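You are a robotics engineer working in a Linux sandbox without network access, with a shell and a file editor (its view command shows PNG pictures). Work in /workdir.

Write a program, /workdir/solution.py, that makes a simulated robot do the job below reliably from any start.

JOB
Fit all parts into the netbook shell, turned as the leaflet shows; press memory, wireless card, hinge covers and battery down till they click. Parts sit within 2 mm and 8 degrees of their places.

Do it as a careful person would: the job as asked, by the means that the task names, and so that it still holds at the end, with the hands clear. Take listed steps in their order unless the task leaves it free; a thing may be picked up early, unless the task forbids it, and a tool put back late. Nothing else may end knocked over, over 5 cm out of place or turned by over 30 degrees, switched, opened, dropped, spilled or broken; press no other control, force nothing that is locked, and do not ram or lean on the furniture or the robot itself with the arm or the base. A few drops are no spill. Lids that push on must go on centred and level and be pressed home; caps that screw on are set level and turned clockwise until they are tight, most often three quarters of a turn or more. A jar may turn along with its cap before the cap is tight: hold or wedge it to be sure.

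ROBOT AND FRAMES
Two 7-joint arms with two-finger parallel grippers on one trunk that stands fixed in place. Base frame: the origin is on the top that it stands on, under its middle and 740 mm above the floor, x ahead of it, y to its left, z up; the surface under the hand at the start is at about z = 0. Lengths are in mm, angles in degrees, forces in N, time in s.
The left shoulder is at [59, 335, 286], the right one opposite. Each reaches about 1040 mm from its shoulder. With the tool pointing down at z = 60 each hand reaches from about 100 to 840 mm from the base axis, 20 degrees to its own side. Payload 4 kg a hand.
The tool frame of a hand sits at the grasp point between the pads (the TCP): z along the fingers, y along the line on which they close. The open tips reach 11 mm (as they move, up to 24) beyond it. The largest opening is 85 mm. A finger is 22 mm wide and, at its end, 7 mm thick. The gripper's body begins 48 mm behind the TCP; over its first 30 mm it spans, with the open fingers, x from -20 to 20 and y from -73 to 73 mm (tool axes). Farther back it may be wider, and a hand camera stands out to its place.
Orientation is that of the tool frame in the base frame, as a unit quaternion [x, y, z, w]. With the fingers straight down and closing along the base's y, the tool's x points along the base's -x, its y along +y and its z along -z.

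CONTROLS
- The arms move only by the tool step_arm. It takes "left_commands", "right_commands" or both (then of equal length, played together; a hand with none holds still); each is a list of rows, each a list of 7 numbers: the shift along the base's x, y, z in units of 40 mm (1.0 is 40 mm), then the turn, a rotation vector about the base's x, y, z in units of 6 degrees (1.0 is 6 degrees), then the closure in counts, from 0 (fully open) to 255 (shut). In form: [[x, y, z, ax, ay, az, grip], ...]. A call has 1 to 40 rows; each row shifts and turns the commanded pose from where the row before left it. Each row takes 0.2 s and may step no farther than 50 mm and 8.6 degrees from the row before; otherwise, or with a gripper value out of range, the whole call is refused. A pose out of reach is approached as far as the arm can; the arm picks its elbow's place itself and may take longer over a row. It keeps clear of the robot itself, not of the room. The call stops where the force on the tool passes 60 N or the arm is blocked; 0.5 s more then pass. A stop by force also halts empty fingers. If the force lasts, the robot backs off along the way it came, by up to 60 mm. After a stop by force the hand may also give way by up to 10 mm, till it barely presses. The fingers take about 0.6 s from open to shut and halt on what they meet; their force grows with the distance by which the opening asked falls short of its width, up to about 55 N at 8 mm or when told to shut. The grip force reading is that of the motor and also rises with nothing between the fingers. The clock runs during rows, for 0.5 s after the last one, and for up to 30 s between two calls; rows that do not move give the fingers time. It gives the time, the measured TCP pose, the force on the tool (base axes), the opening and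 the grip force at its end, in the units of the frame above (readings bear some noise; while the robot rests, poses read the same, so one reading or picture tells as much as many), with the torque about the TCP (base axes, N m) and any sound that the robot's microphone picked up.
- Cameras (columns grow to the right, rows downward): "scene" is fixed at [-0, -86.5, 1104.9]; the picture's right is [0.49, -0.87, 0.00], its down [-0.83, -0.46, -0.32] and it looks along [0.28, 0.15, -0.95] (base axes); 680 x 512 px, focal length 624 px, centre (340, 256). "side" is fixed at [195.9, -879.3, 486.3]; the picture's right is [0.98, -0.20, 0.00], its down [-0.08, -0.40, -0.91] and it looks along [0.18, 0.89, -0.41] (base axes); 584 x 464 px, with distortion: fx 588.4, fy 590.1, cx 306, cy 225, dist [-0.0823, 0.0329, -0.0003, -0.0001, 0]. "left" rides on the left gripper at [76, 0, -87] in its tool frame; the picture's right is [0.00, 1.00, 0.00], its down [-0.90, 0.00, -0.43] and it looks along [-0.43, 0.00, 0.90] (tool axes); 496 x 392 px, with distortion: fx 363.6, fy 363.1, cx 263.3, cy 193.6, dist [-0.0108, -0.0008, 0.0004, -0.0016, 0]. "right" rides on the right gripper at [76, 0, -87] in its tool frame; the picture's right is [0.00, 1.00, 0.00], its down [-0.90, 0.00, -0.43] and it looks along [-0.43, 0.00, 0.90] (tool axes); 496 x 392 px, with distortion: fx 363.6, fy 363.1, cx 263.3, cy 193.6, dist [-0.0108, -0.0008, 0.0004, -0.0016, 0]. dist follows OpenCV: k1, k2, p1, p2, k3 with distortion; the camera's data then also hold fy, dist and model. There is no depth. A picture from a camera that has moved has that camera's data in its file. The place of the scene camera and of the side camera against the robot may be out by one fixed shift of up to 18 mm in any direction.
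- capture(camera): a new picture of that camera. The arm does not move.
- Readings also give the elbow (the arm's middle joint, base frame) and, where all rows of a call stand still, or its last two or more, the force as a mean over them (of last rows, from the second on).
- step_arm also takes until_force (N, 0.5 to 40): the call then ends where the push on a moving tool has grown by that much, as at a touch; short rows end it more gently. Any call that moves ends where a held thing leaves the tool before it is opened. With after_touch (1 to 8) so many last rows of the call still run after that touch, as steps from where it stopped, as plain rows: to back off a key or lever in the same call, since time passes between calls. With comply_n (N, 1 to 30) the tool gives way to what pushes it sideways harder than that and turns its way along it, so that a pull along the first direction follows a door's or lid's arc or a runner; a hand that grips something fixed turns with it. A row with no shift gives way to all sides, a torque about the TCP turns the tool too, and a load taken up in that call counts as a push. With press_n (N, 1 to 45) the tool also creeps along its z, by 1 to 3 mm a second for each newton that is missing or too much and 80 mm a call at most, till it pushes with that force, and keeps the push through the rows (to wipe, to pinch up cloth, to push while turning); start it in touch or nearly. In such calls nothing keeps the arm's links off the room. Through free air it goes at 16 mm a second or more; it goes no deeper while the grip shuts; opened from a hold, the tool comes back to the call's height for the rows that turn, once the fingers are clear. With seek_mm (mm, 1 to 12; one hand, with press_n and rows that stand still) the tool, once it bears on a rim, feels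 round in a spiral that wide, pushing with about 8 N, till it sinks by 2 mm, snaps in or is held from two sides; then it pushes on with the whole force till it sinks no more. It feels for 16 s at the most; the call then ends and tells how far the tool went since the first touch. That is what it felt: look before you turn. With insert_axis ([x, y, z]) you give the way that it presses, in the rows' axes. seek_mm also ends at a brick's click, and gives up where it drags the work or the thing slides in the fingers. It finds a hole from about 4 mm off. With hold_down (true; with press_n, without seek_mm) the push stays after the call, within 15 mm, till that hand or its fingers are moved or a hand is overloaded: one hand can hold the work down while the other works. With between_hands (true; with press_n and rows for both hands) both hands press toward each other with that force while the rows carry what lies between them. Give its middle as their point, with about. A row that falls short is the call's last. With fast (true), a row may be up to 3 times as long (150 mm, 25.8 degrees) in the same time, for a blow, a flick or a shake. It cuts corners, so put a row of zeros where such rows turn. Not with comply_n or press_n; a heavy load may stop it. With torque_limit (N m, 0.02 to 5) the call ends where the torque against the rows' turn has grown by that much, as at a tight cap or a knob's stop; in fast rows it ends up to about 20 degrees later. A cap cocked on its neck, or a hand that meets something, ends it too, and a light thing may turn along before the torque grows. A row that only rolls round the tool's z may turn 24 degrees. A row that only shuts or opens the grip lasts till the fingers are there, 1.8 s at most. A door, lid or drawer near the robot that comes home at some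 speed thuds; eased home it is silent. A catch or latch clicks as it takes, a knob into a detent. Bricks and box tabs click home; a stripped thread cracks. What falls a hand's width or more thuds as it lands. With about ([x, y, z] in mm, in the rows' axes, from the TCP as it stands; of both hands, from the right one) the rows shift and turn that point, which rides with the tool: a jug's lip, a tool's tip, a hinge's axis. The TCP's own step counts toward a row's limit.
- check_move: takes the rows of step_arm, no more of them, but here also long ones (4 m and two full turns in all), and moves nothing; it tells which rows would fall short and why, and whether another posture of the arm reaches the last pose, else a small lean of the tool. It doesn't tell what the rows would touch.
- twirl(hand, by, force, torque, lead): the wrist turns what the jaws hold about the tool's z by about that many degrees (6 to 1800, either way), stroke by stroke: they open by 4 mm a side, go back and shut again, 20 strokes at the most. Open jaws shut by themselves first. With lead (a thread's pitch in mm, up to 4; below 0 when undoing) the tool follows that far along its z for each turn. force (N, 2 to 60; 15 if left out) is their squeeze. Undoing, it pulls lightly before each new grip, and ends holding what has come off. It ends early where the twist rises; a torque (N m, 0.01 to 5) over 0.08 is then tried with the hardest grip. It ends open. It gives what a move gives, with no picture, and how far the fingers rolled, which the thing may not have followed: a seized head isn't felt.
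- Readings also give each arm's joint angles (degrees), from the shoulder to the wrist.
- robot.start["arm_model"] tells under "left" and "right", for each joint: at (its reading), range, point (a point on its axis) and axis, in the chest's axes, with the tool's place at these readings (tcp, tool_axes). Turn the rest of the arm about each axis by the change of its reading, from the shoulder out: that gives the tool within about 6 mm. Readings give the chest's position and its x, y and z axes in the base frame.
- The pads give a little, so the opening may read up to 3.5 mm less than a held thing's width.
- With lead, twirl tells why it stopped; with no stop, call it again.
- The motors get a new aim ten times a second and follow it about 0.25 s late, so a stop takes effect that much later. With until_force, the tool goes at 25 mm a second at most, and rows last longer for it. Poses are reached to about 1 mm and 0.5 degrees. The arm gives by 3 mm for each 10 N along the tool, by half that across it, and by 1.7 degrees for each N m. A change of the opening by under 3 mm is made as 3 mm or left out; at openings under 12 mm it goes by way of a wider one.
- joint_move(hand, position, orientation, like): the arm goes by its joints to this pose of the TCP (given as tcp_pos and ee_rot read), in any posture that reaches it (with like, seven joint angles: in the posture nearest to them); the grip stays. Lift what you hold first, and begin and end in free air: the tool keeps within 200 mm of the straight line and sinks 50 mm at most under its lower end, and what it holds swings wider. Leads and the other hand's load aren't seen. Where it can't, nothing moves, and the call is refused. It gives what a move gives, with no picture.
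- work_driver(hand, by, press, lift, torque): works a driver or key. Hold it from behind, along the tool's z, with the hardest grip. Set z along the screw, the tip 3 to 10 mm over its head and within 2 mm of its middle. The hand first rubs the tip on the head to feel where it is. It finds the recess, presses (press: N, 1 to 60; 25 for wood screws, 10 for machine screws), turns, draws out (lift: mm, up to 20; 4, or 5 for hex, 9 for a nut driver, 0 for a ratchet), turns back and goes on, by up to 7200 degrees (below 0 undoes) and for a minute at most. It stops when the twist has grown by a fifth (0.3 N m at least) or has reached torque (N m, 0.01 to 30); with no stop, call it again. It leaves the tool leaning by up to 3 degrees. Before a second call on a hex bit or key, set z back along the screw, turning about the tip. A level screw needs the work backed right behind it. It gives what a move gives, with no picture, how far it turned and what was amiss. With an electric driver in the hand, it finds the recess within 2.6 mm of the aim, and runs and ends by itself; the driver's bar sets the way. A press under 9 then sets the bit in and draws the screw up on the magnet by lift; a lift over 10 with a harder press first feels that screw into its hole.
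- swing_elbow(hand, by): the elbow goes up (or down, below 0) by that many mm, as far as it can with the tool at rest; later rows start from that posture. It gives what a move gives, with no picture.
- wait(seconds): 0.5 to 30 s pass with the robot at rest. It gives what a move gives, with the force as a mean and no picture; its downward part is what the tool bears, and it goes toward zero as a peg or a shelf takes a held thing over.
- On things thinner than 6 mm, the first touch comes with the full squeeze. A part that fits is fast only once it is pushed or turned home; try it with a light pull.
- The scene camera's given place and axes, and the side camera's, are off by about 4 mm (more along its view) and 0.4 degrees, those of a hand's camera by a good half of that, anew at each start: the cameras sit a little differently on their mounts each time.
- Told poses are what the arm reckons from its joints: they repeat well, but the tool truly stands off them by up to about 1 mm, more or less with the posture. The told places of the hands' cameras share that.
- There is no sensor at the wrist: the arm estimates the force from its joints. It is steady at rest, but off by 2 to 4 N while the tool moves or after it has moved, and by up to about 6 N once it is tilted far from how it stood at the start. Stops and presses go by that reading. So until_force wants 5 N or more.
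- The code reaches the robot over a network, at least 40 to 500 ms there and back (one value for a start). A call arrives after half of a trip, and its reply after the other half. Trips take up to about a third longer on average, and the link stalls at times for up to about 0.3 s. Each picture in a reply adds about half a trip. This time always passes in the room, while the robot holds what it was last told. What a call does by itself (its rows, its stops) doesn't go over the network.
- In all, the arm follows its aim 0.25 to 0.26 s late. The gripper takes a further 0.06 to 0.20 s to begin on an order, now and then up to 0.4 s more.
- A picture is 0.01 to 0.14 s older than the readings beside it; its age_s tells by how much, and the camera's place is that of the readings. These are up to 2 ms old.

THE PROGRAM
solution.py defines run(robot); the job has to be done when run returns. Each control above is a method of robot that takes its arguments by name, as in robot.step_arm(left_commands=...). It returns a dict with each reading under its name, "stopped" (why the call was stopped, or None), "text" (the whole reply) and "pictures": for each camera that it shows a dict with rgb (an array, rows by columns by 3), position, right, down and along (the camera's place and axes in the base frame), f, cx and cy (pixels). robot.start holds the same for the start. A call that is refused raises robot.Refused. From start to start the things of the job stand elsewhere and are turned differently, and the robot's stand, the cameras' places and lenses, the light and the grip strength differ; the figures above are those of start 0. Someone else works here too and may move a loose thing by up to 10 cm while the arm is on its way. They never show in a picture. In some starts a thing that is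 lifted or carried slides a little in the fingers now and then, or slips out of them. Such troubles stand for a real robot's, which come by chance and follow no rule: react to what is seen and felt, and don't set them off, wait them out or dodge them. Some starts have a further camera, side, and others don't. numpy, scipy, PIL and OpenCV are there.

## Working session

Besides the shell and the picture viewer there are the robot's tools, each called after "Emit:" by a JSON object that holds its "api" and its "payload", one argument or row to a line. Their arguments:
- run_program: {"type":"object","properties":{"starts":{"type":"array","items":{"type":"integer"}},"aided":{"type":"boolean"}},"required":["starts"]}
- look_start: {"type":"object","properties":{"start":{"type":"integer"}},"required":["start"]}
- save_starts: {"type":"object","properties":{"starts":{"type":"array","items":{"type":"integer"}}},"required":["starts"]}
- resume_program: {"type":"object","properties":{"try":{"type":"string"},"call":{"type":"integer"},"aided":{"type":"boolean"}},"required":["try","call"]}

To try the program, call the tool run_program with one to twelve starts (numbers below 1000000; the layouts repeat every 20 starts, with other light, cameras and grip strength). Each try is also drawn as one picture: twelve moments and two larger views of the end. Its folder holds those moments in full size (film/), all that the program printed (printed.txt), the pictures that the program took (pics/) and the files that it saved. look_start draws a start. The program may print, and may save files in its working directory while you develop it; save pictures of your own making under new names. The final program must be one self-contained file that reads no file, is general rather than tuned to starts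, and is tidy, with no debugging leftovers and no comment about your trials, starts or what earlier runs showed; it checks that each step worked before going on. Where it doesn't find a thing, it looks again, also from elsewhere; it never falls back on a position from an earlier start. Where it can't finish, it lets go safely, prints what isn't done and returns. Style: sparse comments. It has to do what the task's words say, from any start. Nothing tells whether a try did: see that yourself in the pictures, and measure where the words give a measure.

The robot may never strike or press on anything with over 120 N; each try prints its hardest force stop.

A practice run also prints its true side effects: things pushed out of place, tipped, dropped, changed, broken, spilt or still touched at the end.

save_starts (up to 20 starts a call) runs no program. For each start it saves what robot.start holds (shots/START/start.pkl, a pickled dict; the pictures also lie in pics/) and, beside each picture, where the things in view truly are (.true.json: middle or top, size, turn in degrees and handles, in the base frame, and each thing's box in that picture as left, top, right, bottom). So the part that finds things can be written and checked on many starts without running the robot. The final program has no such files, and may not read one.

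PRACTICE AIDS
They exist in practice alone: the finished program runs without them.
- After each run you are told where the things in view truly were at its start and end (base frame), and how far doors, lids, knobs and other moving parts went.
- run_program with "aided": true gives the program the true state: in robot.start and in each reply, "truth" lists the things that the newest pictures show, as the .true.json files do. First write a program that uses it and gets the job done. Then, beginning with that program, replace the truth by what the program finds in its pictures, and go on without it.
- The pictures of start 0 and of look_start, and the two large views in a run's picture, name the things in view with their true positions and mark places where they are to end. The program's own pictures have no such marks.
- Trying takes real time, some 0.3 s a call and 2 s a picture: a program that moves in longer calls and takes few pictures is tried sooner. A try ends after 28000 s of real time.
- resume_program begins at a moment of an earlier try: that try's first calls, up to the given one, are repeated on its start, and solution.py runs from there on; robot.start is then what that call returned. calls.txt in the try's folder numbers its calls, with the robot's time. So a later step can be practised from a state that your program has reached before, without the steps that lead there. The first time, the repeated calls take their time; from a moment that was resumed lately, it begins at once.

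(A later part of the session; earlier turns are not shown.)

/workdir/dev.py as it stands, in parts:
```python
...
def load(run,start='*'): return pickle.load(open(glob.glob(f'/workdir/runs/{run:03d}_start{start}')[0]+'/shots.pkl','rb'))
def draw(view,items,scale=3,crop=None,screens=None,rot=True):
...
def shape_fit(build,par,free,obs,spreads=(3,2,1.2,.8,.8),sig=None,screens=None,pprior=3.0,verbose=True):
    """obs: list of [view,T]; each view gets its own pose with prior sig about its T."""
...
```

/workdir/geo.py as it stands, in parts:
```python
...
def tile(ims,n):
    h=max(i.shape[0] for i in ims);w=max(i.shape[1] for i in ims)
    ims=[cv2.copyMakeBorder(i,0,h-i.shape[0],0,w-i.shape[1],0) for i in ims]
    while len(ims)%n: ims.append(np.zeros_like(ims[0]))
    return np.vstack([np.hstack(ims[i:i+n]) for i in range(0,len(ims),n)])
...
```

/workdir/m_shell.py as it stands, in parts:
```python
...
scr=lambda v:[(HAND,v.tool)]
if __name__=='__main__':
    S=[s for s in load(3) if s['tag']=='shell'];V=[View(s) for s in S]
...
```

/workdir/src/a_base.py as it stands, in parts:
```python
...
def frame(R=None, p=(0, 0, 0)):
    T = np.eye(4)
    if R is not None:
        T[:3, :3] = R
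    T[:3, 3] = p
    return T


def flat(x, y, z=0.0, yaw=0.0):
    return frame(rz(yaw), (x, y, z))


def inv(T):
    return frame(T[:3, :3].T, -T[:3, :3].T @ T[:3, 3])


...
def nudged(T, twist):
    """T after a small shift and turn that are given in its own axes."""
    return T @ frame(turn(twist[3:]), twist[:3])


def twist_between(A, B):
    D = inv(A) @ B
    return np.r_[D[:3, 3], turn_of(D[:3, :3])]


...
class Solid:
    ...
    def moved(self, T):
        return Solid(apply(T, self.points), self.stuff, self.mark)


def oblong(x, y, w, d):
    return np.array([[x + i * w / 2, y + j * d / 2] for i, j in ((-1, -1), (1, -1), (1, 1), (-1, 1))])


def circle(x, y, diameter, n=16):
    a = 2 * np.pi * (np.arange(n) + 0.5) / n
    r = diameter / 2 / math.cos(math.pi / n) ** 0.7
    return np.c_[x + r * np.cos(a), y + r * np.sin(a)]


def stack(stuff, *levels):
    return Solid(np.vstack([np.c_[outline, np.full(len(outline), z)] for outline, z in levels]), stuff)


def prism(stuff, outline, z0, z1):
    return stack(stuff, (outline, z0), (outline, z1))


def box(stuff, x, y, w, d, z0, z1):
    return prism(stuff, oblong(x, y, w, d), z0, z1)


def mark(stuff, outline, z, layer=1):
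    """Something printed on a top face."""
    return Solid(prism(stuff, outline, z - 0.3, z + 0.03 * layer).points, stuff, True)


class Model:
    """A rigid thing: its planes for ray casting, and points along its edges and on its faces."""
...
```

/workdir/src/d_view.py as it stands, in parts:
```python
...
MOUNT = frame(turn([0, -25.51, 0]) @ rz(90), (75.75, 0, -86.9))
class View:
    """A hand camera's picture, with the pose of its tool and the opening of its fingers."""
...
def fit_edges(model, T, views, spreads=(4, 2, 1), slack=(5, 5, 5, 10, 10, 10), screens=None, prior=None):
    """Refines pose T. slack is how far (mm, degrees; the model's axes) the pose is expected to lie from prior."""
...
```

View /workdir/v/a.png

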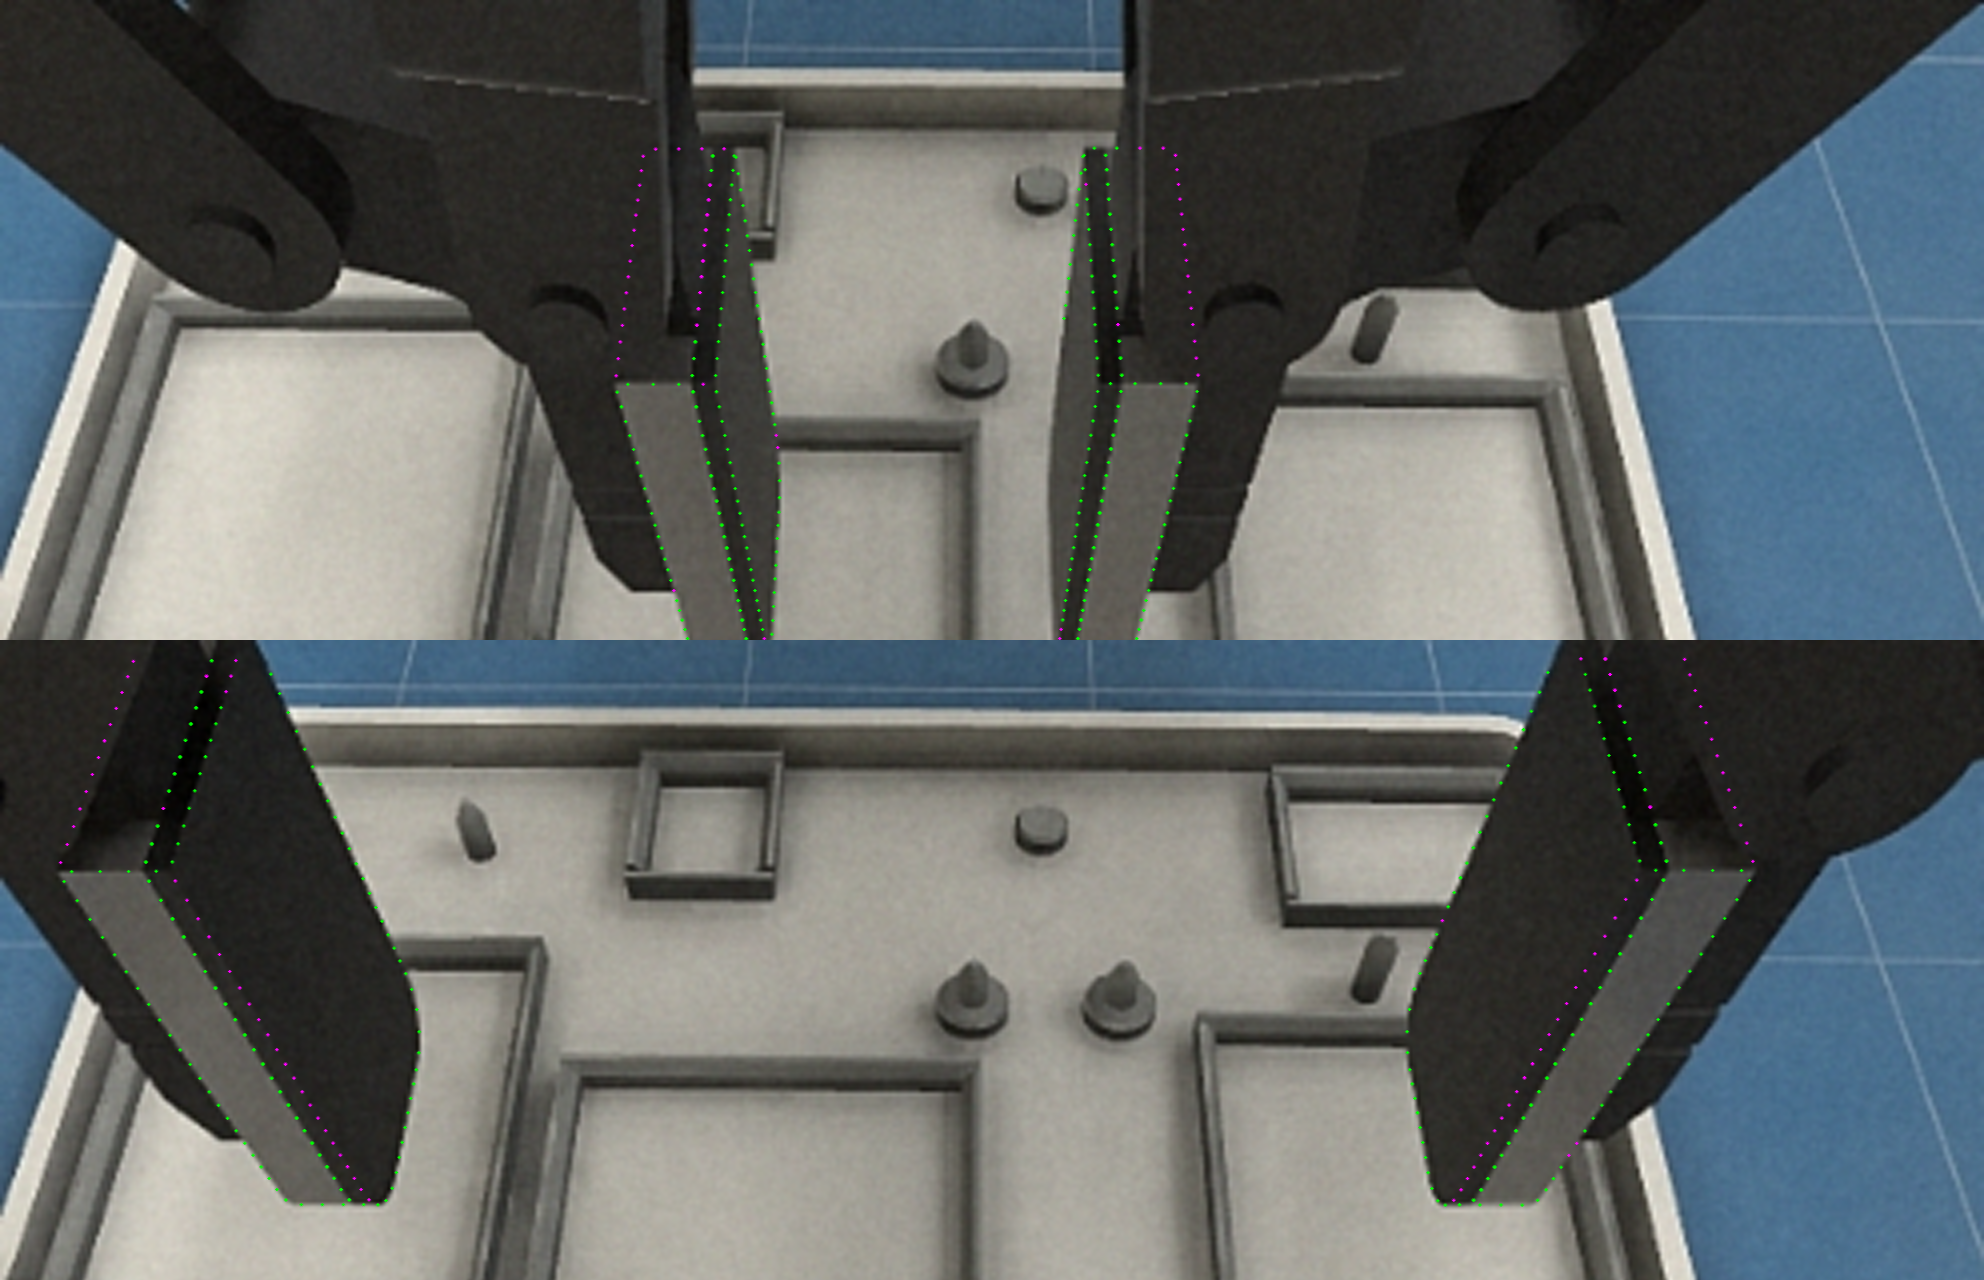

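```bash
cd /workdir; cat > src/c_models.py <<'E'

def ring(stuff, inner, outer, z0, z1):
    return [prism(stuff, np.array([inner[k - 1], outer[k - 1], outer[k], inner[k]]), z0, z1) for k in range(len(inner))]


def rounded(w, d, r):
    arcs = [np.radians(90 * k + np.linspace(0, 90, 5)) for k in range(4)]
    return np.vstack([c + r * np.c_[np.cos(a), np.sin(a)]
                      for c, a in zip(np.roll(oblong(0, 0, w - 2 * r, d - 2 * r), 2, 0), arcs)])


def pocket(x, y, w, d):
    inner, lip, outer = (oblong(x, y, w + more, d + more) for more in (0.75, 4.45, 4.75))
    walls = []
    for k in range(4):
        foot, top = (np.array([edge[k - 1], outer[k - 1], outer[k], edge[k]]) for edge in (inner, lip))
        walls.append(stack('grey', (foot, FLOOR), (foot, FLOOR + 2.4), (top, FLOOR + 3.5)))
    return walls


def peg(stuff, x, y, z0, z1):
    return stack(stuff, (circle(x, y, 3.7, 10), z0), (circle(x, y, 3.7, 10), z1 - 2.4), (circle(x, y, 0.8, 10), z1))


def shell_solids():
    """x runs to the right in the leaflet, y to the back, z up from the mat."""
    inner = rounded(260, 178, 6)
    solids = [prism('white', inner, 0, FLOOR)] + ring('white', inner, rounded(266.3, 184.3, 9.15), 0, 10)
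    for place in ((0, 63, 186, 44), (52, 9, 45, 45), (55, -64, 54, 39), (-50, -72, 36, 24),
                  (-114, -71, 20, 28), (114, -71, 20, 28), (117, 20, 18, 14)):
        solids += pocket(*place)
    solids += [peg('grey', x, -64, FLOOR, 13) for x in (19, 91)]
    solids += [peg('grey', x, y, FLOOR, 11) for x in (-114, 114) for y in (50, 74)]
    for x, y in ((87, -15), (87, -33), (-37, 26), (9, -10), (-115, 26)):
        solids += [peg('grey', x, y, FLOOR, 12), prism('grey', circle(x, y, 9), FLOOR, 5.5)]
    return solids + [prism('grey', circle(x, y, 7.1), FLOOR, 5.5) for x, y in ((117, -24), (-115, -44), (-33, -44))]


def tip_reach(width):
    """How far the finger tips reach beyond the TCP at this opening."""
    return math.sqrt(57.5 ** 2 - (width / 2 - 5.5) ** 2) - 33


def pad_solids(width):
    tip, a = tip_reach(width), np.radians(np.linspace(0, 90, 5))
    side = np.vstack([[11, tip - 37.4], np.c_[6.3 + 4.7 * np.cos(a), tip - 4.7 + 4.7 * np.sin(a)]])
    side = np.vstack([side, side * [-1, 1]])
    return [Solid([[x, s * (width / 2 + y), z] for x, z in side for y in span], stuff)
            for s in (-1, 1) for stuff, span in (('black', (0.1, 1.6)), ('grey', (1.6, 6.7)))]


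FLOOR = 3.0
SHELL = Model(shell_solids())
E
cat > m4.py <<'E'
from dev import *
HAND=Model([box('black',0,s*54,26,26,-60,12) for s in(-1,1)]+[box('black',0,s*60,44,30,-70,-22) for s in(-1,1)],50)
scr=lambda v:[(HAND,v.tool)]
def calib(pics,T):
    from scipy.optimize import least_squares
    V=[View(p) for p in pics]
    CO=[inv(v.camera)@fit_edges(SHELL,T,[v],(7,4,2,1),(3,3,3,.3,.3,.5),scr).pose for v in V]
    P=Model(pad_solids(85.1),1.5);fs=[fit_edges(P,v.tool,[v],(8,5,3,1.5,1),(3,3,3,.3,.3,.3)) for v in V]
    f=max(fs,key=lambda f:f.score);v=V[fs.index(f)];CF=inv(v.camera)@f.pose
    def res(x):
        X=nudged(MOUNT,x[:6]);O=nudged(T,x[6:])
        return np.r_[np.concatenate([twist_between(v.tool,O@inv(c)@inv(X))/[.3,.3,.3,.05,.05,.05] for v,c in zip(V,CO)]),x[:6]/[3,3,3,.3,.3,.3],(X@CF)[:3,3]/[.5,.2,.15]]
    r=least_squares(res,np.zeros(12),loss='soft_l1');print('calib',r.x,r.fun[-3:],[round(f.score,2) for f in fs])
    return nudged(MOUNT,r.x[:6])
def side_mark(stuff,outline,x):
    return mark(stuff,outline,abs(x)).moved(frame(np.array([[0,0,np.sign(x)],[np.sign(x),0,0],[0,1,0]])))
def holes(xy,z,d,D=None):
    return [mark('gold',circle(x,y,D),z) for x,y in xy if D]+[mark('hole',circle(x,y,d,12),z,2) for x,y in xy]
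def brackets(x,y,w,d,arm,z0,z1):
    return [b for s in(-1,1) for b in [box('black',x+s*(w/2+1),y,2,d+4,z0,z1)]+[box('black',x+s*(w-arm)/2,y+t*(d/2+1),arm,2,z0,z1) for t in(-1,1)]]
D={}
D['coin']=(dict(d=24,h=5),lambda p:[prism('metal',circle(0,0,p['d'],24),0,p['h'])],(246,315,15,-90),['d','h'])
D['sink']=(dict(w=34,d=34,h=12,e=2,ew=12,L=58,hx=23,hd=4.6,b=3,ft=1),lambda p:[box('copper',0,0,p['w'],p['d'],0,p['b']),box('copper',0,0,p['L'],p['ew'],0,p['e'])]+[box('copper',x,0,p['ft'],p['d'],p['b'],p['h']) for x in np.linspace(-1,1,11)*(p['w']-p['ft'])/2]+holes([(-p['hx'],0),(p['hx'],0)],p['e'],p['hd']),(373,212,8,-95),None)
D['fan']=(dict(w=45,h=10.5,o=40,l=12,lz=10.5),lambda p:[box('black',0,0,p['w'],p['w'],0,p['h']),mark('hole',circle(0,0,p['o'],24),p['h']),mark('black',circle(0,0,16),p['h'],2),mark('metal',circle(0,0,p['l']),p['lz'],3)],(365,322,8,58),None)
D['mem']=(dict(w=68,d=30,t=2.5,h=4,cx=16.3,cy=3.5,cw=11,cd=13,gy=-12.5,gw=64,gd=3.6),lambda p:[box('blue',0,0,p['w'],p['d'],0,p['t']),mark('gold',oblong(0,p['gy'],p['gw'],p['gd']),p['t'])]+[box('black',k*p['cx'],p['cy'],p['cw'],p['cd'],p['t'],p['h']) for k in(-1.5,-.5,.5,1.5)],(306,290,15,-90),None)
D['wifi']=(dict(w=30,d=27,t=2.5,h=4,cy=3,cw=20,cd=15,gy=-11,gw=26,gd=3.6),lambda p:[box('red',0,0,p['w'],p['d'],0,p['t']),mark('gold',oblong(0,p['gy'],p['gw'],p['gd']),p['t']),box('metal',0,p['cy'],p['cw'],p['cd'],p['t'],p['h'])],(309,200,15,-84),None)
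D['spk']=(dict(w=20,d=28,h=15,o=16,i=13,z=15),lambda p:[box('black',0,0,p['w'],p['d'],0,p['h']),mark('metal',circle(0,0,p['o'],20),p['z']),mark('black',circle(0,0,p['i'],20),p['z'],2)],(154,60,0,37),None)
D['drive']=(dict(w=54,d=39,h=10,lw=42,ld=29,o=8),lambda p:[box('metal',0,0,p['w'],p['d'],0,p['h']),mark('label',oblong(0,0,p['lw'],p['ld']),p['h']),mark('orange',oblong(0,(p['ld']-p['o'])/2,p['lw'],p['o']),p['h'],2)],(486,-205,8,-94),None)
D['reader']=(dict(w=36,d=24,h=11,sw=26,sd=2.6,sy=0),lambda p:[box('yellow',0,0,p['w'],p['d'],0,p['h']),mark('black',oblong(0,p['sy'],p['sw'],p['sd']),p['h'])],(419,-192,8,-83),None)
D['inlet']=(dict(w=18,d=14,h=15,z=9.5,hd=5),lambda p:[box('purple',0,0,p['w'],p['d'],0,p['h'])]+[side_mark('black',circle(0,p['z'],p['hd'],12),s*p['w']/2) for s in(-1,1)],(346,-307,8,163),None)
D['hinge']=(dict(w=24,d=36,t=2,h=18,bw=14,bd=10,tw=10,td=6,c=15,hy=12,hd=4.6),lambda p:[box('metal',0,0,p['w'],p['d'],0,p['t']),stack('metal',(oblong(0,0,p['bw'],p['bd']),p['t']),(oblong(0,0,p['bw'],p['bd']),p['c']),(oblong(0,0,p['tw'],p['td']),p['h']))]+holes([(0,-p['hy']),(0,p['hy'])],p['t'],p['hd']),(373,-261,8,-175),None)
D['buf']=(dict(d=11,h=13,hd=4.5),lambda p:[prism('red',circle(0,0,p['d'],20),0,p['h'])]+holes([(0,0)],p['h'],p['hd']),(418,-284,8,22),None)
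D['port']=(dict(w=44,d=34,t=1.8,h=12,bx=14,bw=15,bd=27,hx=-15,hy=9,hd=4.6,D=9),lambda p:[box('green',0,0,p['w'],p['d'],0,p['t']),box('metal',p['bx'],0,p['bw'],p['bd'],p['t'],p['h'])]+holes([(p['hx'],-p['hy']),(p['hx'],p['hy'])],p['t'],p['hd'],p['D']),(522,-342,10,28),None)
D['board']=(dict(w=140,d=86,t=2,hx1=-62,hx2=16,hx3=62,hy1=35,hy3=-1,hd=4.6,D=9.5,cx=-22,cy=17,cw=24,ch=3.5,px=23,ph=11,kx=-32,ky=-24,ki=25,kh=6,kd=20,kz=3,mx=24,my=-24,mw=68.8,md=30.8,ma=15,mh=6.5,mpw=50,mpd=16,mph=3.5,wx=46,wy=22,ww=30.8,wd=27.8,wa=5,wpw=22,wpd=16,ax=-62,aw=16,ay=-4,ad=24,ah=14,by=-26,bd=17,bh=14,qx=18,qy=12,qw=12,qh=3),
 lambda p:[box('green',0,0,p['w'],p['d'],0,p['t']),box('label',p['cx'],p['cy'],p['cw'],p['cw'],p['t'],p['ch']),prism('metal',circle(p['kx'],p['ky'],p['kd'],20),p['t'],p['kz']),box('black',p['mx'],p['my'],p['mpw'],p['mpd'],p['t'],p['mph']),box('black',p['wx'],p['wy'],p['wpw'],p['wpd'],p['t'],p['mph']),box('metal',p['ax'],p['ay'],p['aw'],p['ad'],p['t'],p['ah']),box('metal',p['ax'],p['by'],p['aw'],p['bd'],p['t'],p['bh']),box('black',p['qx'],p['qy'],p['qw'],p['qw'],p['t'],p['qh'])]
 +[peg('hole',p['cx']+s*p['px'],p['cy'],p['t'],p['ph']) for s in(-1,1)]+ring('black',circle(p['kx'],p['ky'],p['ki']),circle(p['kx'],p['ky'],p['ki']+4),p['t'],p['kh'])+brackets(p['mx'],p['my'],p['mw'],p['md'],p['ma'],p['t'],p['mh'])+brackets(p['wx'],p['wy'],p['ww'],p['wd'],p['wa'],p['t'],p['mh'])+holes([(p['hx1'],p['hy1']),(p['hx2'],p['hy1']),(p['hx3'],p['hy3'])],p['t'],p['hd'],p['D']),(469,255,15,-90),None)
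if __name__=='__main__':
    S=load(4);X={h:calib([s for s in S if s['tag']=='shell'+h[0].upper()],flat(403,0,7.6,-90)) for h in('left','right')}
    pickle.dump(X,open('X18.pkl','wb'));ims=[]
    for n,(par,b,P,free) in D.items():
        V=[View(s,X[s['hand']]) for s in S if s['tag']==n];T=flat(*P);m=Model(b(par),1.5)
        T0=[T] if n!='port' else [nudged(T,[0,0,0,20*np.cos(a),20*np.sin(a),0]) for a in np.arange(8)*np.pi/4]
        T=max((fit_edges(m,t,V,(6,3,1.5),(3,3,3,8,8,5) if n=='port' else (3,3,3,.2,.2,3),scr) for t in T0),key=lambda f:f.score).pose
        for it in range(3):
            print(n,T[:3,3],end=' ') if it==2 else 0
            par,Ts=shape_fit(b,par,free or list(par),[[v,T] for v in V],screens=scr,verbose=it==2,spreads=(3,1.5,1) if it<2 else (1,.8),sig=[.3,.3,.3,.08,.08,.08],pprior=1.5)
            m=Model(b(par),1.5);T=fit_edges(m,T,V,(1.5,1),(3,3,3,8,8,5) if n=='port' else (3,3,3,.2,.2,3),scr).pose
        if n=='board': big=draw(V[2],[(m,Ts[2])],4,900,scr)
        else: ims.append(draw(V[2],[(m,Ts[2])],5,300,scr))
    cv2.imwrite('v/a.png',np.hstack([tile(ims,4),big])[:,:2000])
E
python3 m4.py
```

```text
calib [ 1.41 -0.67  0.65  0.07  0.06  0.09  0.23 -0.2   0.29 -0.03  0.09 -0.13] [ 0.24  0.21 -0.01] [np.float64(0.66), np.float64(0.65), np.float64(0.63), np.float64(0.64), np.float64(0.63), np.float64(0.64)]
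calib [ 0.94 -1.83  5.32  0.04  0.06 -0.19 -1.26 -0.42 -2.36  0.01 -0.02  0.2 ] [ 1.37 -1.04 -0.05] [np.float64(0.47), np.float64(0.77), np.float64(0.8), np.float64(0.8), np.float64(0.76), np.float64(0.8)]
coin [246.16 314.87  15.25] rms 0.23 d=24.13(0.07) h=4.34(0.15)
sink [373.03 211.61   8.63] rms 0.25 w=34.60(0.06) d=34.00(0.06) h=10.54(0.11) e=0.74(0.13) ew=11.68(0.07) L=58.01(0.11) hx=23.16(0.06) hd=4.92(0.07) b=0.60(0.17) ft=1.38(0.02)
fan [365.18 321.61   8.86] rms 0.18 w=45.05(0.07) h=9.98(0.12) o=40.61(0.06) l=13.63(1.50) lz=9.94(1.50)
mem [306.24 289.66  16.35] rms 0.20 w=67.23(0.10) d=29.70(0.05) t=0.44(0.09) h=2.24(0.09) cx=15.98(0.02) cy=2.97(0.02) cw=11.00(0.04) cd=12.97(0.05) gy=-13.08(0.03) gw=62.30(0.16) gd=3.61(0.03)
wifi [309.15 199.88  16.26] rms 0.22 w=30.07(0.06) d=26.98(0.06) t=0.24(0.11) h=2.62(0.12) cy=1.90(0.04) cw=19.85(0.07) cd=14.72(0.07) gy=-11.69(0.04) gw=26.16(0.16) gd=3.62(0.05)
spk [154.16  59.87   0.9 ] rms 0.15 w=19.91(0.07) d=27.88(0.08) h=14.01(0.15) o=16.11(0.05) i=12.93(0.06) z=14.18(0.13)
drive [ 485.89 -203.77    8.27] rms 0.19 w=54.30(0.08) d=39.26(0.06) h=9.42(0.11) lw=42.28(0.07) ld=30.13(0.05) o=9.11(0.03)
reader [ 418.78 -191.13    8.25] rms 0.19 w=36.34(0.06) d=24.26(0.05) h=10.13(0.09) sw=27.20(0.13) sd=3.06(0.04) sy=-0.01(0.03)
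inlet [ 345.68 -306.27    8.3 ] rms 0.19 w=18.21(0.07) d=14.19(0.06) h=14.05(0.14) z=9.53(0.22) hd=4.93(0.21)
hinge [ 372.65 -260.29    9.65] rms 0.25 w=23.52(0.05) d=35.93(0.07) t=0.34(0.11) h=15.55(0.13) bw=14.04(0.10) bd=10.07(0.09) tw=10.22(0.12) td=6.15(0.10) c=12.61(0.22) hy=12.10(0.05) hd=5.17(0.06)
buf [ 417.56 -283.03    7.33] rms 0.16 d=11.10(0.06) h=12.91(0.15) hd=4.34(0.07)
port [ 519.77 -341.02    9.65] rms 0.24 w=44.03(0.10) d=33.95(0.07) t=1.79(0.09) h=11.94(0.11) bx=12.98(0.06) bw=16.00(0.06) bd=28.09(0.07) hx=-15.17(0.05) hy=9.09(0.03) hd=5.17(0.07) D=9.26(0.06)
board [469.07 254.45  14.74] rms 0.23 w=139.56(0.17) d=85.73(0.10) t=2.03(0.18) hx1=-61.88(0.08) hx2=16.05(0.04) hx3=62.08(0.08) hy1=33.88(0.05) hy3=-2.14(0.04) hd=4.44(0.04) D=9.30(0.04) cx=-21.92(0.04) cy=16.85(0.03) cw=23.81(0.04) ch=3.18(0.18) px=22.99(0.04) ph=11.42(0.19) kx=-31.93(0.05) ky=-24.13(0.04) ki=25.04(0.05) kh=4.55(0.19) kd=19.39(0.04) kz=3.34(0.19) mx=24.03(0.04) my=-24.10(0.03) mw=68.37(0.09) md=30.76(0.05) ma=16.11(0.05) mh=5.90(0.18) mpw=50.15(0.09) mpd=16.22(0.05) mph=3.98(0.19) wx=46.05(0.06) wy=21.90(0.04) ww=30.72(0.06) wd=27.71(0.06) wa=5.35(0.06) wpw=22.03(0.09) wpd=16.14(0.07) ax=-61.89(0.08) aw=15.99(0.04) ay=-3.95(0.06) ad=25.71(0.11) ah=13.91(0.18) by=-25.04(0.06) bd=16.97(0.08) bh=14.92(0.18) qx=18.03(0.05) qy=11.88(0.04) qw=12.21(0.05) qh=2.29(0.20)
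```

View /workdir/v/a.png

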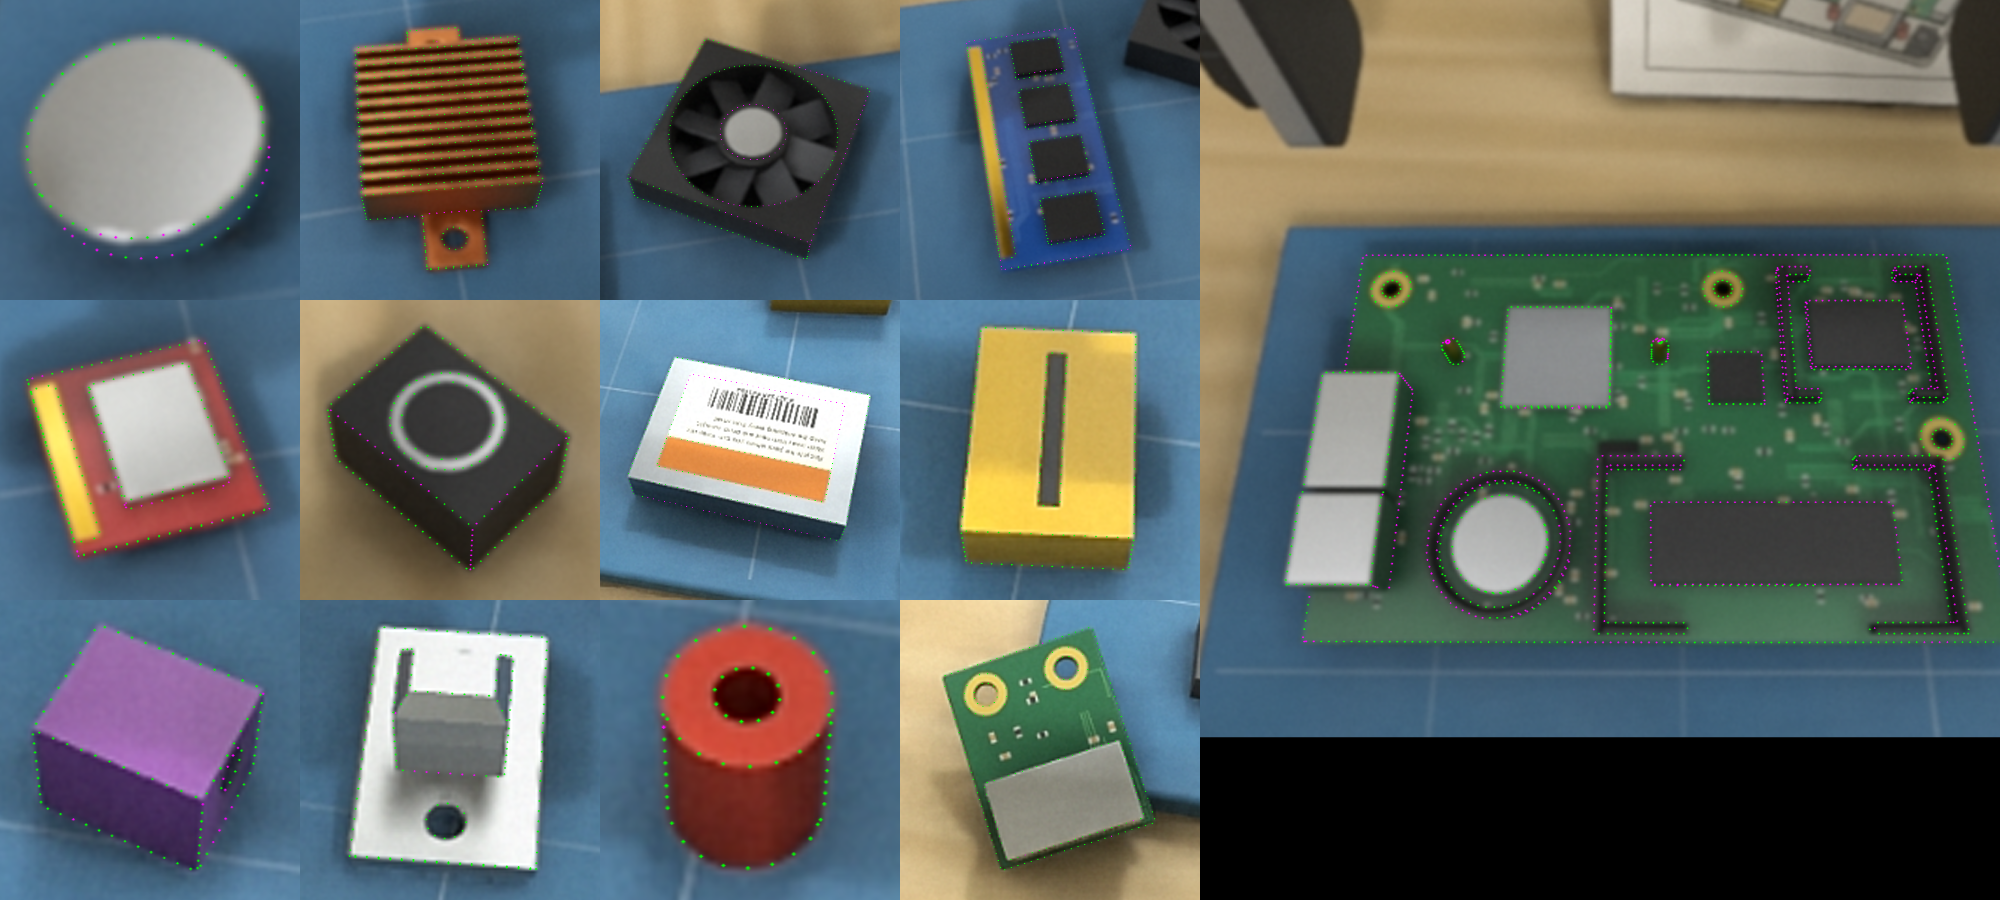

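```bash
cd /workdir && ls && cat mk.sh && wc -l src/*.py && cat src/a_base.py src/b_stuff.py src/c_models.py
```

```text
X18.pkl
__pycache__
body.py
dev.py
ex.py
geo.py
m2.py
m3.py
m4.py
m_shell.py
mk.sh
mounts.pkl
par_shell.pkl
par_shell2.pkl
pics
runs
shots
solution.py
spy.py
src
start0
v
#!/bin/bash
cd /workdir; cat src/*.py spy.py ${1:-body.py} > solution.py; python3 -m py_compile solution.py
  185 src/a_base.py
   10 src/b_stuff.py
   53 src/c_models.py
  143 src/d_view.py
   90 src/f_arm.py
  481 total
"""Fits the parts into the netbook shell, in the leaflet's order, guided by the hand cameras."""
import itertools
import math

import cv2
import numpy as np
from scipy import ndimage
from scipy.spatial import ConvexHull
from scipy.spatial.transform import Rotation


# ---------------------------------------------------------------- frames (mm, degrees)

UP = np.array([0.0, 0.0, 1.0])
DOWN = np.diag([-1.0, 1.0, -1.0])


def norm(v):
    return float(np.linalg.norm(v))


def unit(v):
    v = np.asarray(v, float)
    return v / np.maximum(np.linalg.norm(v, axis=-1, keepdims=True), 1e-12)


def turn(vector):
    return cv2.Rodrigues(np.radians(np.asarray(vector, float)))[0]


def turn_of(R):
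    return Rotation.from_matrix(R).as_rotvec(degrees=True)


def rz(angle):
    return turn([0, 0, angle])


def frame(R=None, p=(0, 0, 0)):
    T = np.eye(4)
    if R is not None:
        T[:3, :3] = R
    T[:3, 3] = p
    return T


def flat(x, y, z=0.0, yaw=0.0):
    return frame(rz(yaw), (x, y, z))


def inv(T):
    return frame(T[:3, :3].T, -T[:3, :3].T @ T[:3, 3])


def apply(T, points):
    return np.asarray(points, float) @ T[:3, :3].T + T[:3, 3]


def shifted(T, d):
    return frame(T[:3, :3], T[:3, 3] + d)


def raised(T, height):
    return shifted(T, UP * height)


def nudged(T, twist):
    """T after a small shift and turn that are given in its own axes."""
    return T @ frame(turn(twist[3:]), twist[:3])


def twist_between(A, B):
    D = inv(A) @ B
    return np.r_[D[:3, 3], turn_of(D[:3, :3])]


def yaw_of(T):
    return math.degrees(math.atan2(T[1, 0] - T[0, 1], T[0, 0] + T[1, 1]))


def tilt_of(T):
    return math.degrees(math.acos(np.clip(T[2, 2], -1, 1)))


def wrap(angle, period=360.0):
    return (angle + period / 2) % period - period / 2


def turn_onto(a, b):
    """The least turn that takes direction a to direction b."""
    axis = np.cross(a, b)
    if norm(axis) < 1e-9 and np.dot(a, b) < 0:
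        return turn(180 * unit(np.cross(a, np.roll(a, 1) + [0.1, 0.2, 0.3])))
    return turn(unit(axis) * math.degrees(math.atan2(norm(axis), np.dot(a, b))))


# ---------------------------------------------------------------- shapes made of convex solids

class Solid:
    def __init__(self, points, stuff, mark=False):
        self.points = np.asarray(points, float)
        self.stuff = stuff
        self.mark = mark

    def moved(self, T):
        return Solid(apply(T, self.points), self.stuff, self.mark)


def oblong(x, y, w, d):
    return np.array([[x + i * w / 2, y + j * d / 2] for i, j in ((-1, -1), (1, -1), (1, 1), (-1, 1))])


def circle(x, y, diameter, n=16):
    a = 2 * np.pi * (np.arange(n) + 0.5) / n
    r = diameter / 2 / math.cos(math.pi / n) ** 0.7
    return np.c_[x + r * np.cos(a), y + r * np.sin(a)]


def stack(stuff, *levels):
    return Solid(np.vstack([np.c_[outline, np.full(len(outline), z)] for outline, z in levels]), stuff)


def prism(stuff, outline, z0, z1):
    return stack(stuff, (outline, z0), (outline, z1))


def box(stuff, x, y, w, d, z0, z1):
    return prism(stuff, oblong(x, y, w, d), z0, z1)


def mark(stuff, outline, z, layer=1):
    """Something printed on a top face."""
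    return Solid(prism(stuff, outline, z - 0.3, z + 0.03 * layer).points, stuff, True)


class Model:
    """A rigid thing: its planes for ray casting, and points along its edges and on its faces."""

    def __init__(self, solids, spacing=2.0):
        self.solids = solids
        self.corners = np.vstack([s.points for s in solids])
        self.low, self.high = self.corners.min(0), self.corners.max(0)
        self.stuffs = np.array([STUFFS.index(s.stuff) for s in solids])
        self.middles = np.array([(s.points.min(0) + s.points.max(0)) / 2 for s in solids])
        self.radii = np.array([np.linalg.norm(s.points - m, axis=1).max() for s, m in zip(solids, self.middles)])
        self.planes, edges, first = [], [], 0
        for solid in solids:
            hull = ConvexHull(solid.points)
            planes = hull.equations
            self.planes.append(planes[np.unique(planes.round(4), axis=0, return_index=True)[1]])
            for f, others in enumerate(hull.neighbors):
                for g in others[others > f]:
                    a, b = np.intersect1d(hull.simplices[f], hull.simplices[g])
                    facing = planes[f, :3] @ planes[g, :3]
                    on_top = min(a, b) >= len(solid.points) // 2
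                    if facing < 0.9995 and (on_top or not solid.mark):
                        n = max(1, round(norm(solid.points[a] - solid.points[b]) / spacing))
                        edges += [np.r_[first + a, first + b, (k + 0.5) / n, planes[f, :3], planes[g, :3]]
                                  for k in range(n)]
            first += len(solid.points)
        edges = np.array(edges)
        self.ends, self.share = edges[:, :2].astype(int), edges[:, 2:3]
        self.sides = edges[:, 3:].reshape(-1, 2, 3)
        a, b = self.corners[self.ends[:, 0]], self.corners[self.ends[:, 1]]
        self.edge_points, self.edge_ways = a + self.share * (b - a), unit(b - a)

    def cast(self, origin, rays):
        """Per ray: the distance to the first solid, its stuff (-1: none) and its normal there."""
        depth = np.full(len(rays), np.inf)
        stuff = np.full(len(rays), -1)
        normal = np.zeros((len(rays), 3))
        to = self.middles - origin
        near = (to ** 2).sum(1) - (rays @ to.T) ** 2 <= self.radii ** 2 + 1e-6
        for k in np.flatnonzero(near.any(0)):
            i = np.flatnonzero(near[:, k])
            planes = self.planes[k]
            slope = rays[i] @ planes[:, :3].T
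            slope[np.abs(slope) < 1e-9] = 1e-9
            t = -(planes[:, :3] @ origin + planes[:, 3]) / slope
            enter = np.where(slope < 0, t, -np.inf)
            face, t_in = enter.argmax(1), enter.max(1)
            hit = (t_in < np.where(slope > 0, t, np.inf).min(1)) & (t_in > 0) & (t_in < depth[i])
            i = i[hit]
            depth[i], stuff[i], normal[i] = t_in[hit], self.stuffs[k], planes[face[hit], :3]
        return depth, stuff, normal

# ---------------------------------------------------------------- what the things look like

COLOURS = {
    'black': (52, 52, 53), 'white': (185, 183, 175), 'grey': (95, 95, 92), 'metal': (180, 180, 180),
    'green': (50, 110, 62), 'gold': (200, 165, 65), 'red': (185, 48, 40), 'purple': (135, 58, 170),
    'yellow': (225, 185, 35), 'orange': (225, 125, 45), 'copper': (160, 88, 40), 'blue': (45, 72, 150),
    'mat': (60, 100, 135), 'wood': (180, 150, 100), 'hole': (40, 40, 40), 'label': (215, 215, 205),
}
STUFFS = list(COLOURS)

def ring(stuff, inner, outer, z0, z1):
    return [prism(stuff, np.array([inner[k - 1], outer[k - 1], outer[k], inner[k]]), z0, z1) for k in range(len(inner))]


def rounded(w, d, r):
    arcs = [np.radians(90 * k + np.linspace(0, 90, 5)) for k in range(4)]
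    return np.vstack([c + r * np.c_[np.cos(a), np.sin(a)]
                      for c, a in zip(np.roll(oblong(0, 0, w - 2 * r, d - 2 * r), 2, 0), arcs)])


def pocket(x, y, w, d):
    inner, lip, outer = (oblong(x, y, w + more, d + more) for more in (0.75, 4.45, 4.75))
    walls = []
    for k in range(4):
        foot, top = (np.array([edge[k - 1], outer[k - 1], outer[k], edge[k]]) for edge in (inner, lip))
        walls.append(stack('grey', (foot, FLOOR), (foot, FLOOR + 2.4), (top, FLOOR + 3.5)))
    return walls


def peg(stuff, x, y, z0, z1):
    return stack(stuff, (circle(x, y, 3.7, 10), z0), (circle(x, y, 3.7, 10), z1 - 2.4), (circle(x, y, 0.8, 10), z1))


def shell_solids():
    """x runs to the right in the leaflet, y to the back, z up from the mat."""
    inner = rounded(260, 178, 6)
    solids = [prism('white', inner, 0, FLOOR)] + ring('white', inner, rounded(266.3, 184.3, 9.15), 0, 10)
    for place in ((0, 63, 186, 44), (52, 9, 45, 45), (55, -64, 54, 39), (-50, -72, 36, 24),
                  (-114, -71, 20, 28), (114, -71, 20, 28), (117, 20, 18, 14)):
        solids += pocket(*place)
    solids += [peg('grey', x, -64, FLOOR, 13) for x in (19, 91)]
    solids += [peg('grey', x, y, FLOOR, 11) for x in (-114, 114) for y in (50, 74)]
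    for x, y in ((87, -15), (87, -33), (-37, 26), (9, -10), (-115, 26)):
        solids += [peg('grey', x, y, FLOOR, 12), prism('grey', circle(x, y, 9), FLOOR, 5.5)]
    return solids + [prism('grey', circle(x, y, 7.1), FLOOR, 5.5) for x, y in ((117, -24), (-115, -44), (-33, -44))]


def tip_reach(width):
    """How far the finger tips reach beyond the TCP at this opening."""
    return math.sqrt(57.5 ** 2 - (width / 2 - 5.5) ** 2) - 33


def pad_solids(width):
    tip, a = tip_reach(width), np.radians(np.linspace(0, 90, 5))
    side = np.vstack([[11, tip - 37.4], np.c_[6.3 + 4.7 * np.cos(a), tip - 4.7 + 4.7 * np.sin(a)]])
    side = np.vstack([side, side * [-1, 1]])
    return [Solid([[x, s * (width / 2 + y), z] for x, z in side for y in span], stuff)
            for s in (-1, 1) for stuff, span in (('black', (0.1, 1.6)), ('grey', (1.6, 6.7)))]


FLOOR = 3.0
SHELL = Model(shell_solids())
```

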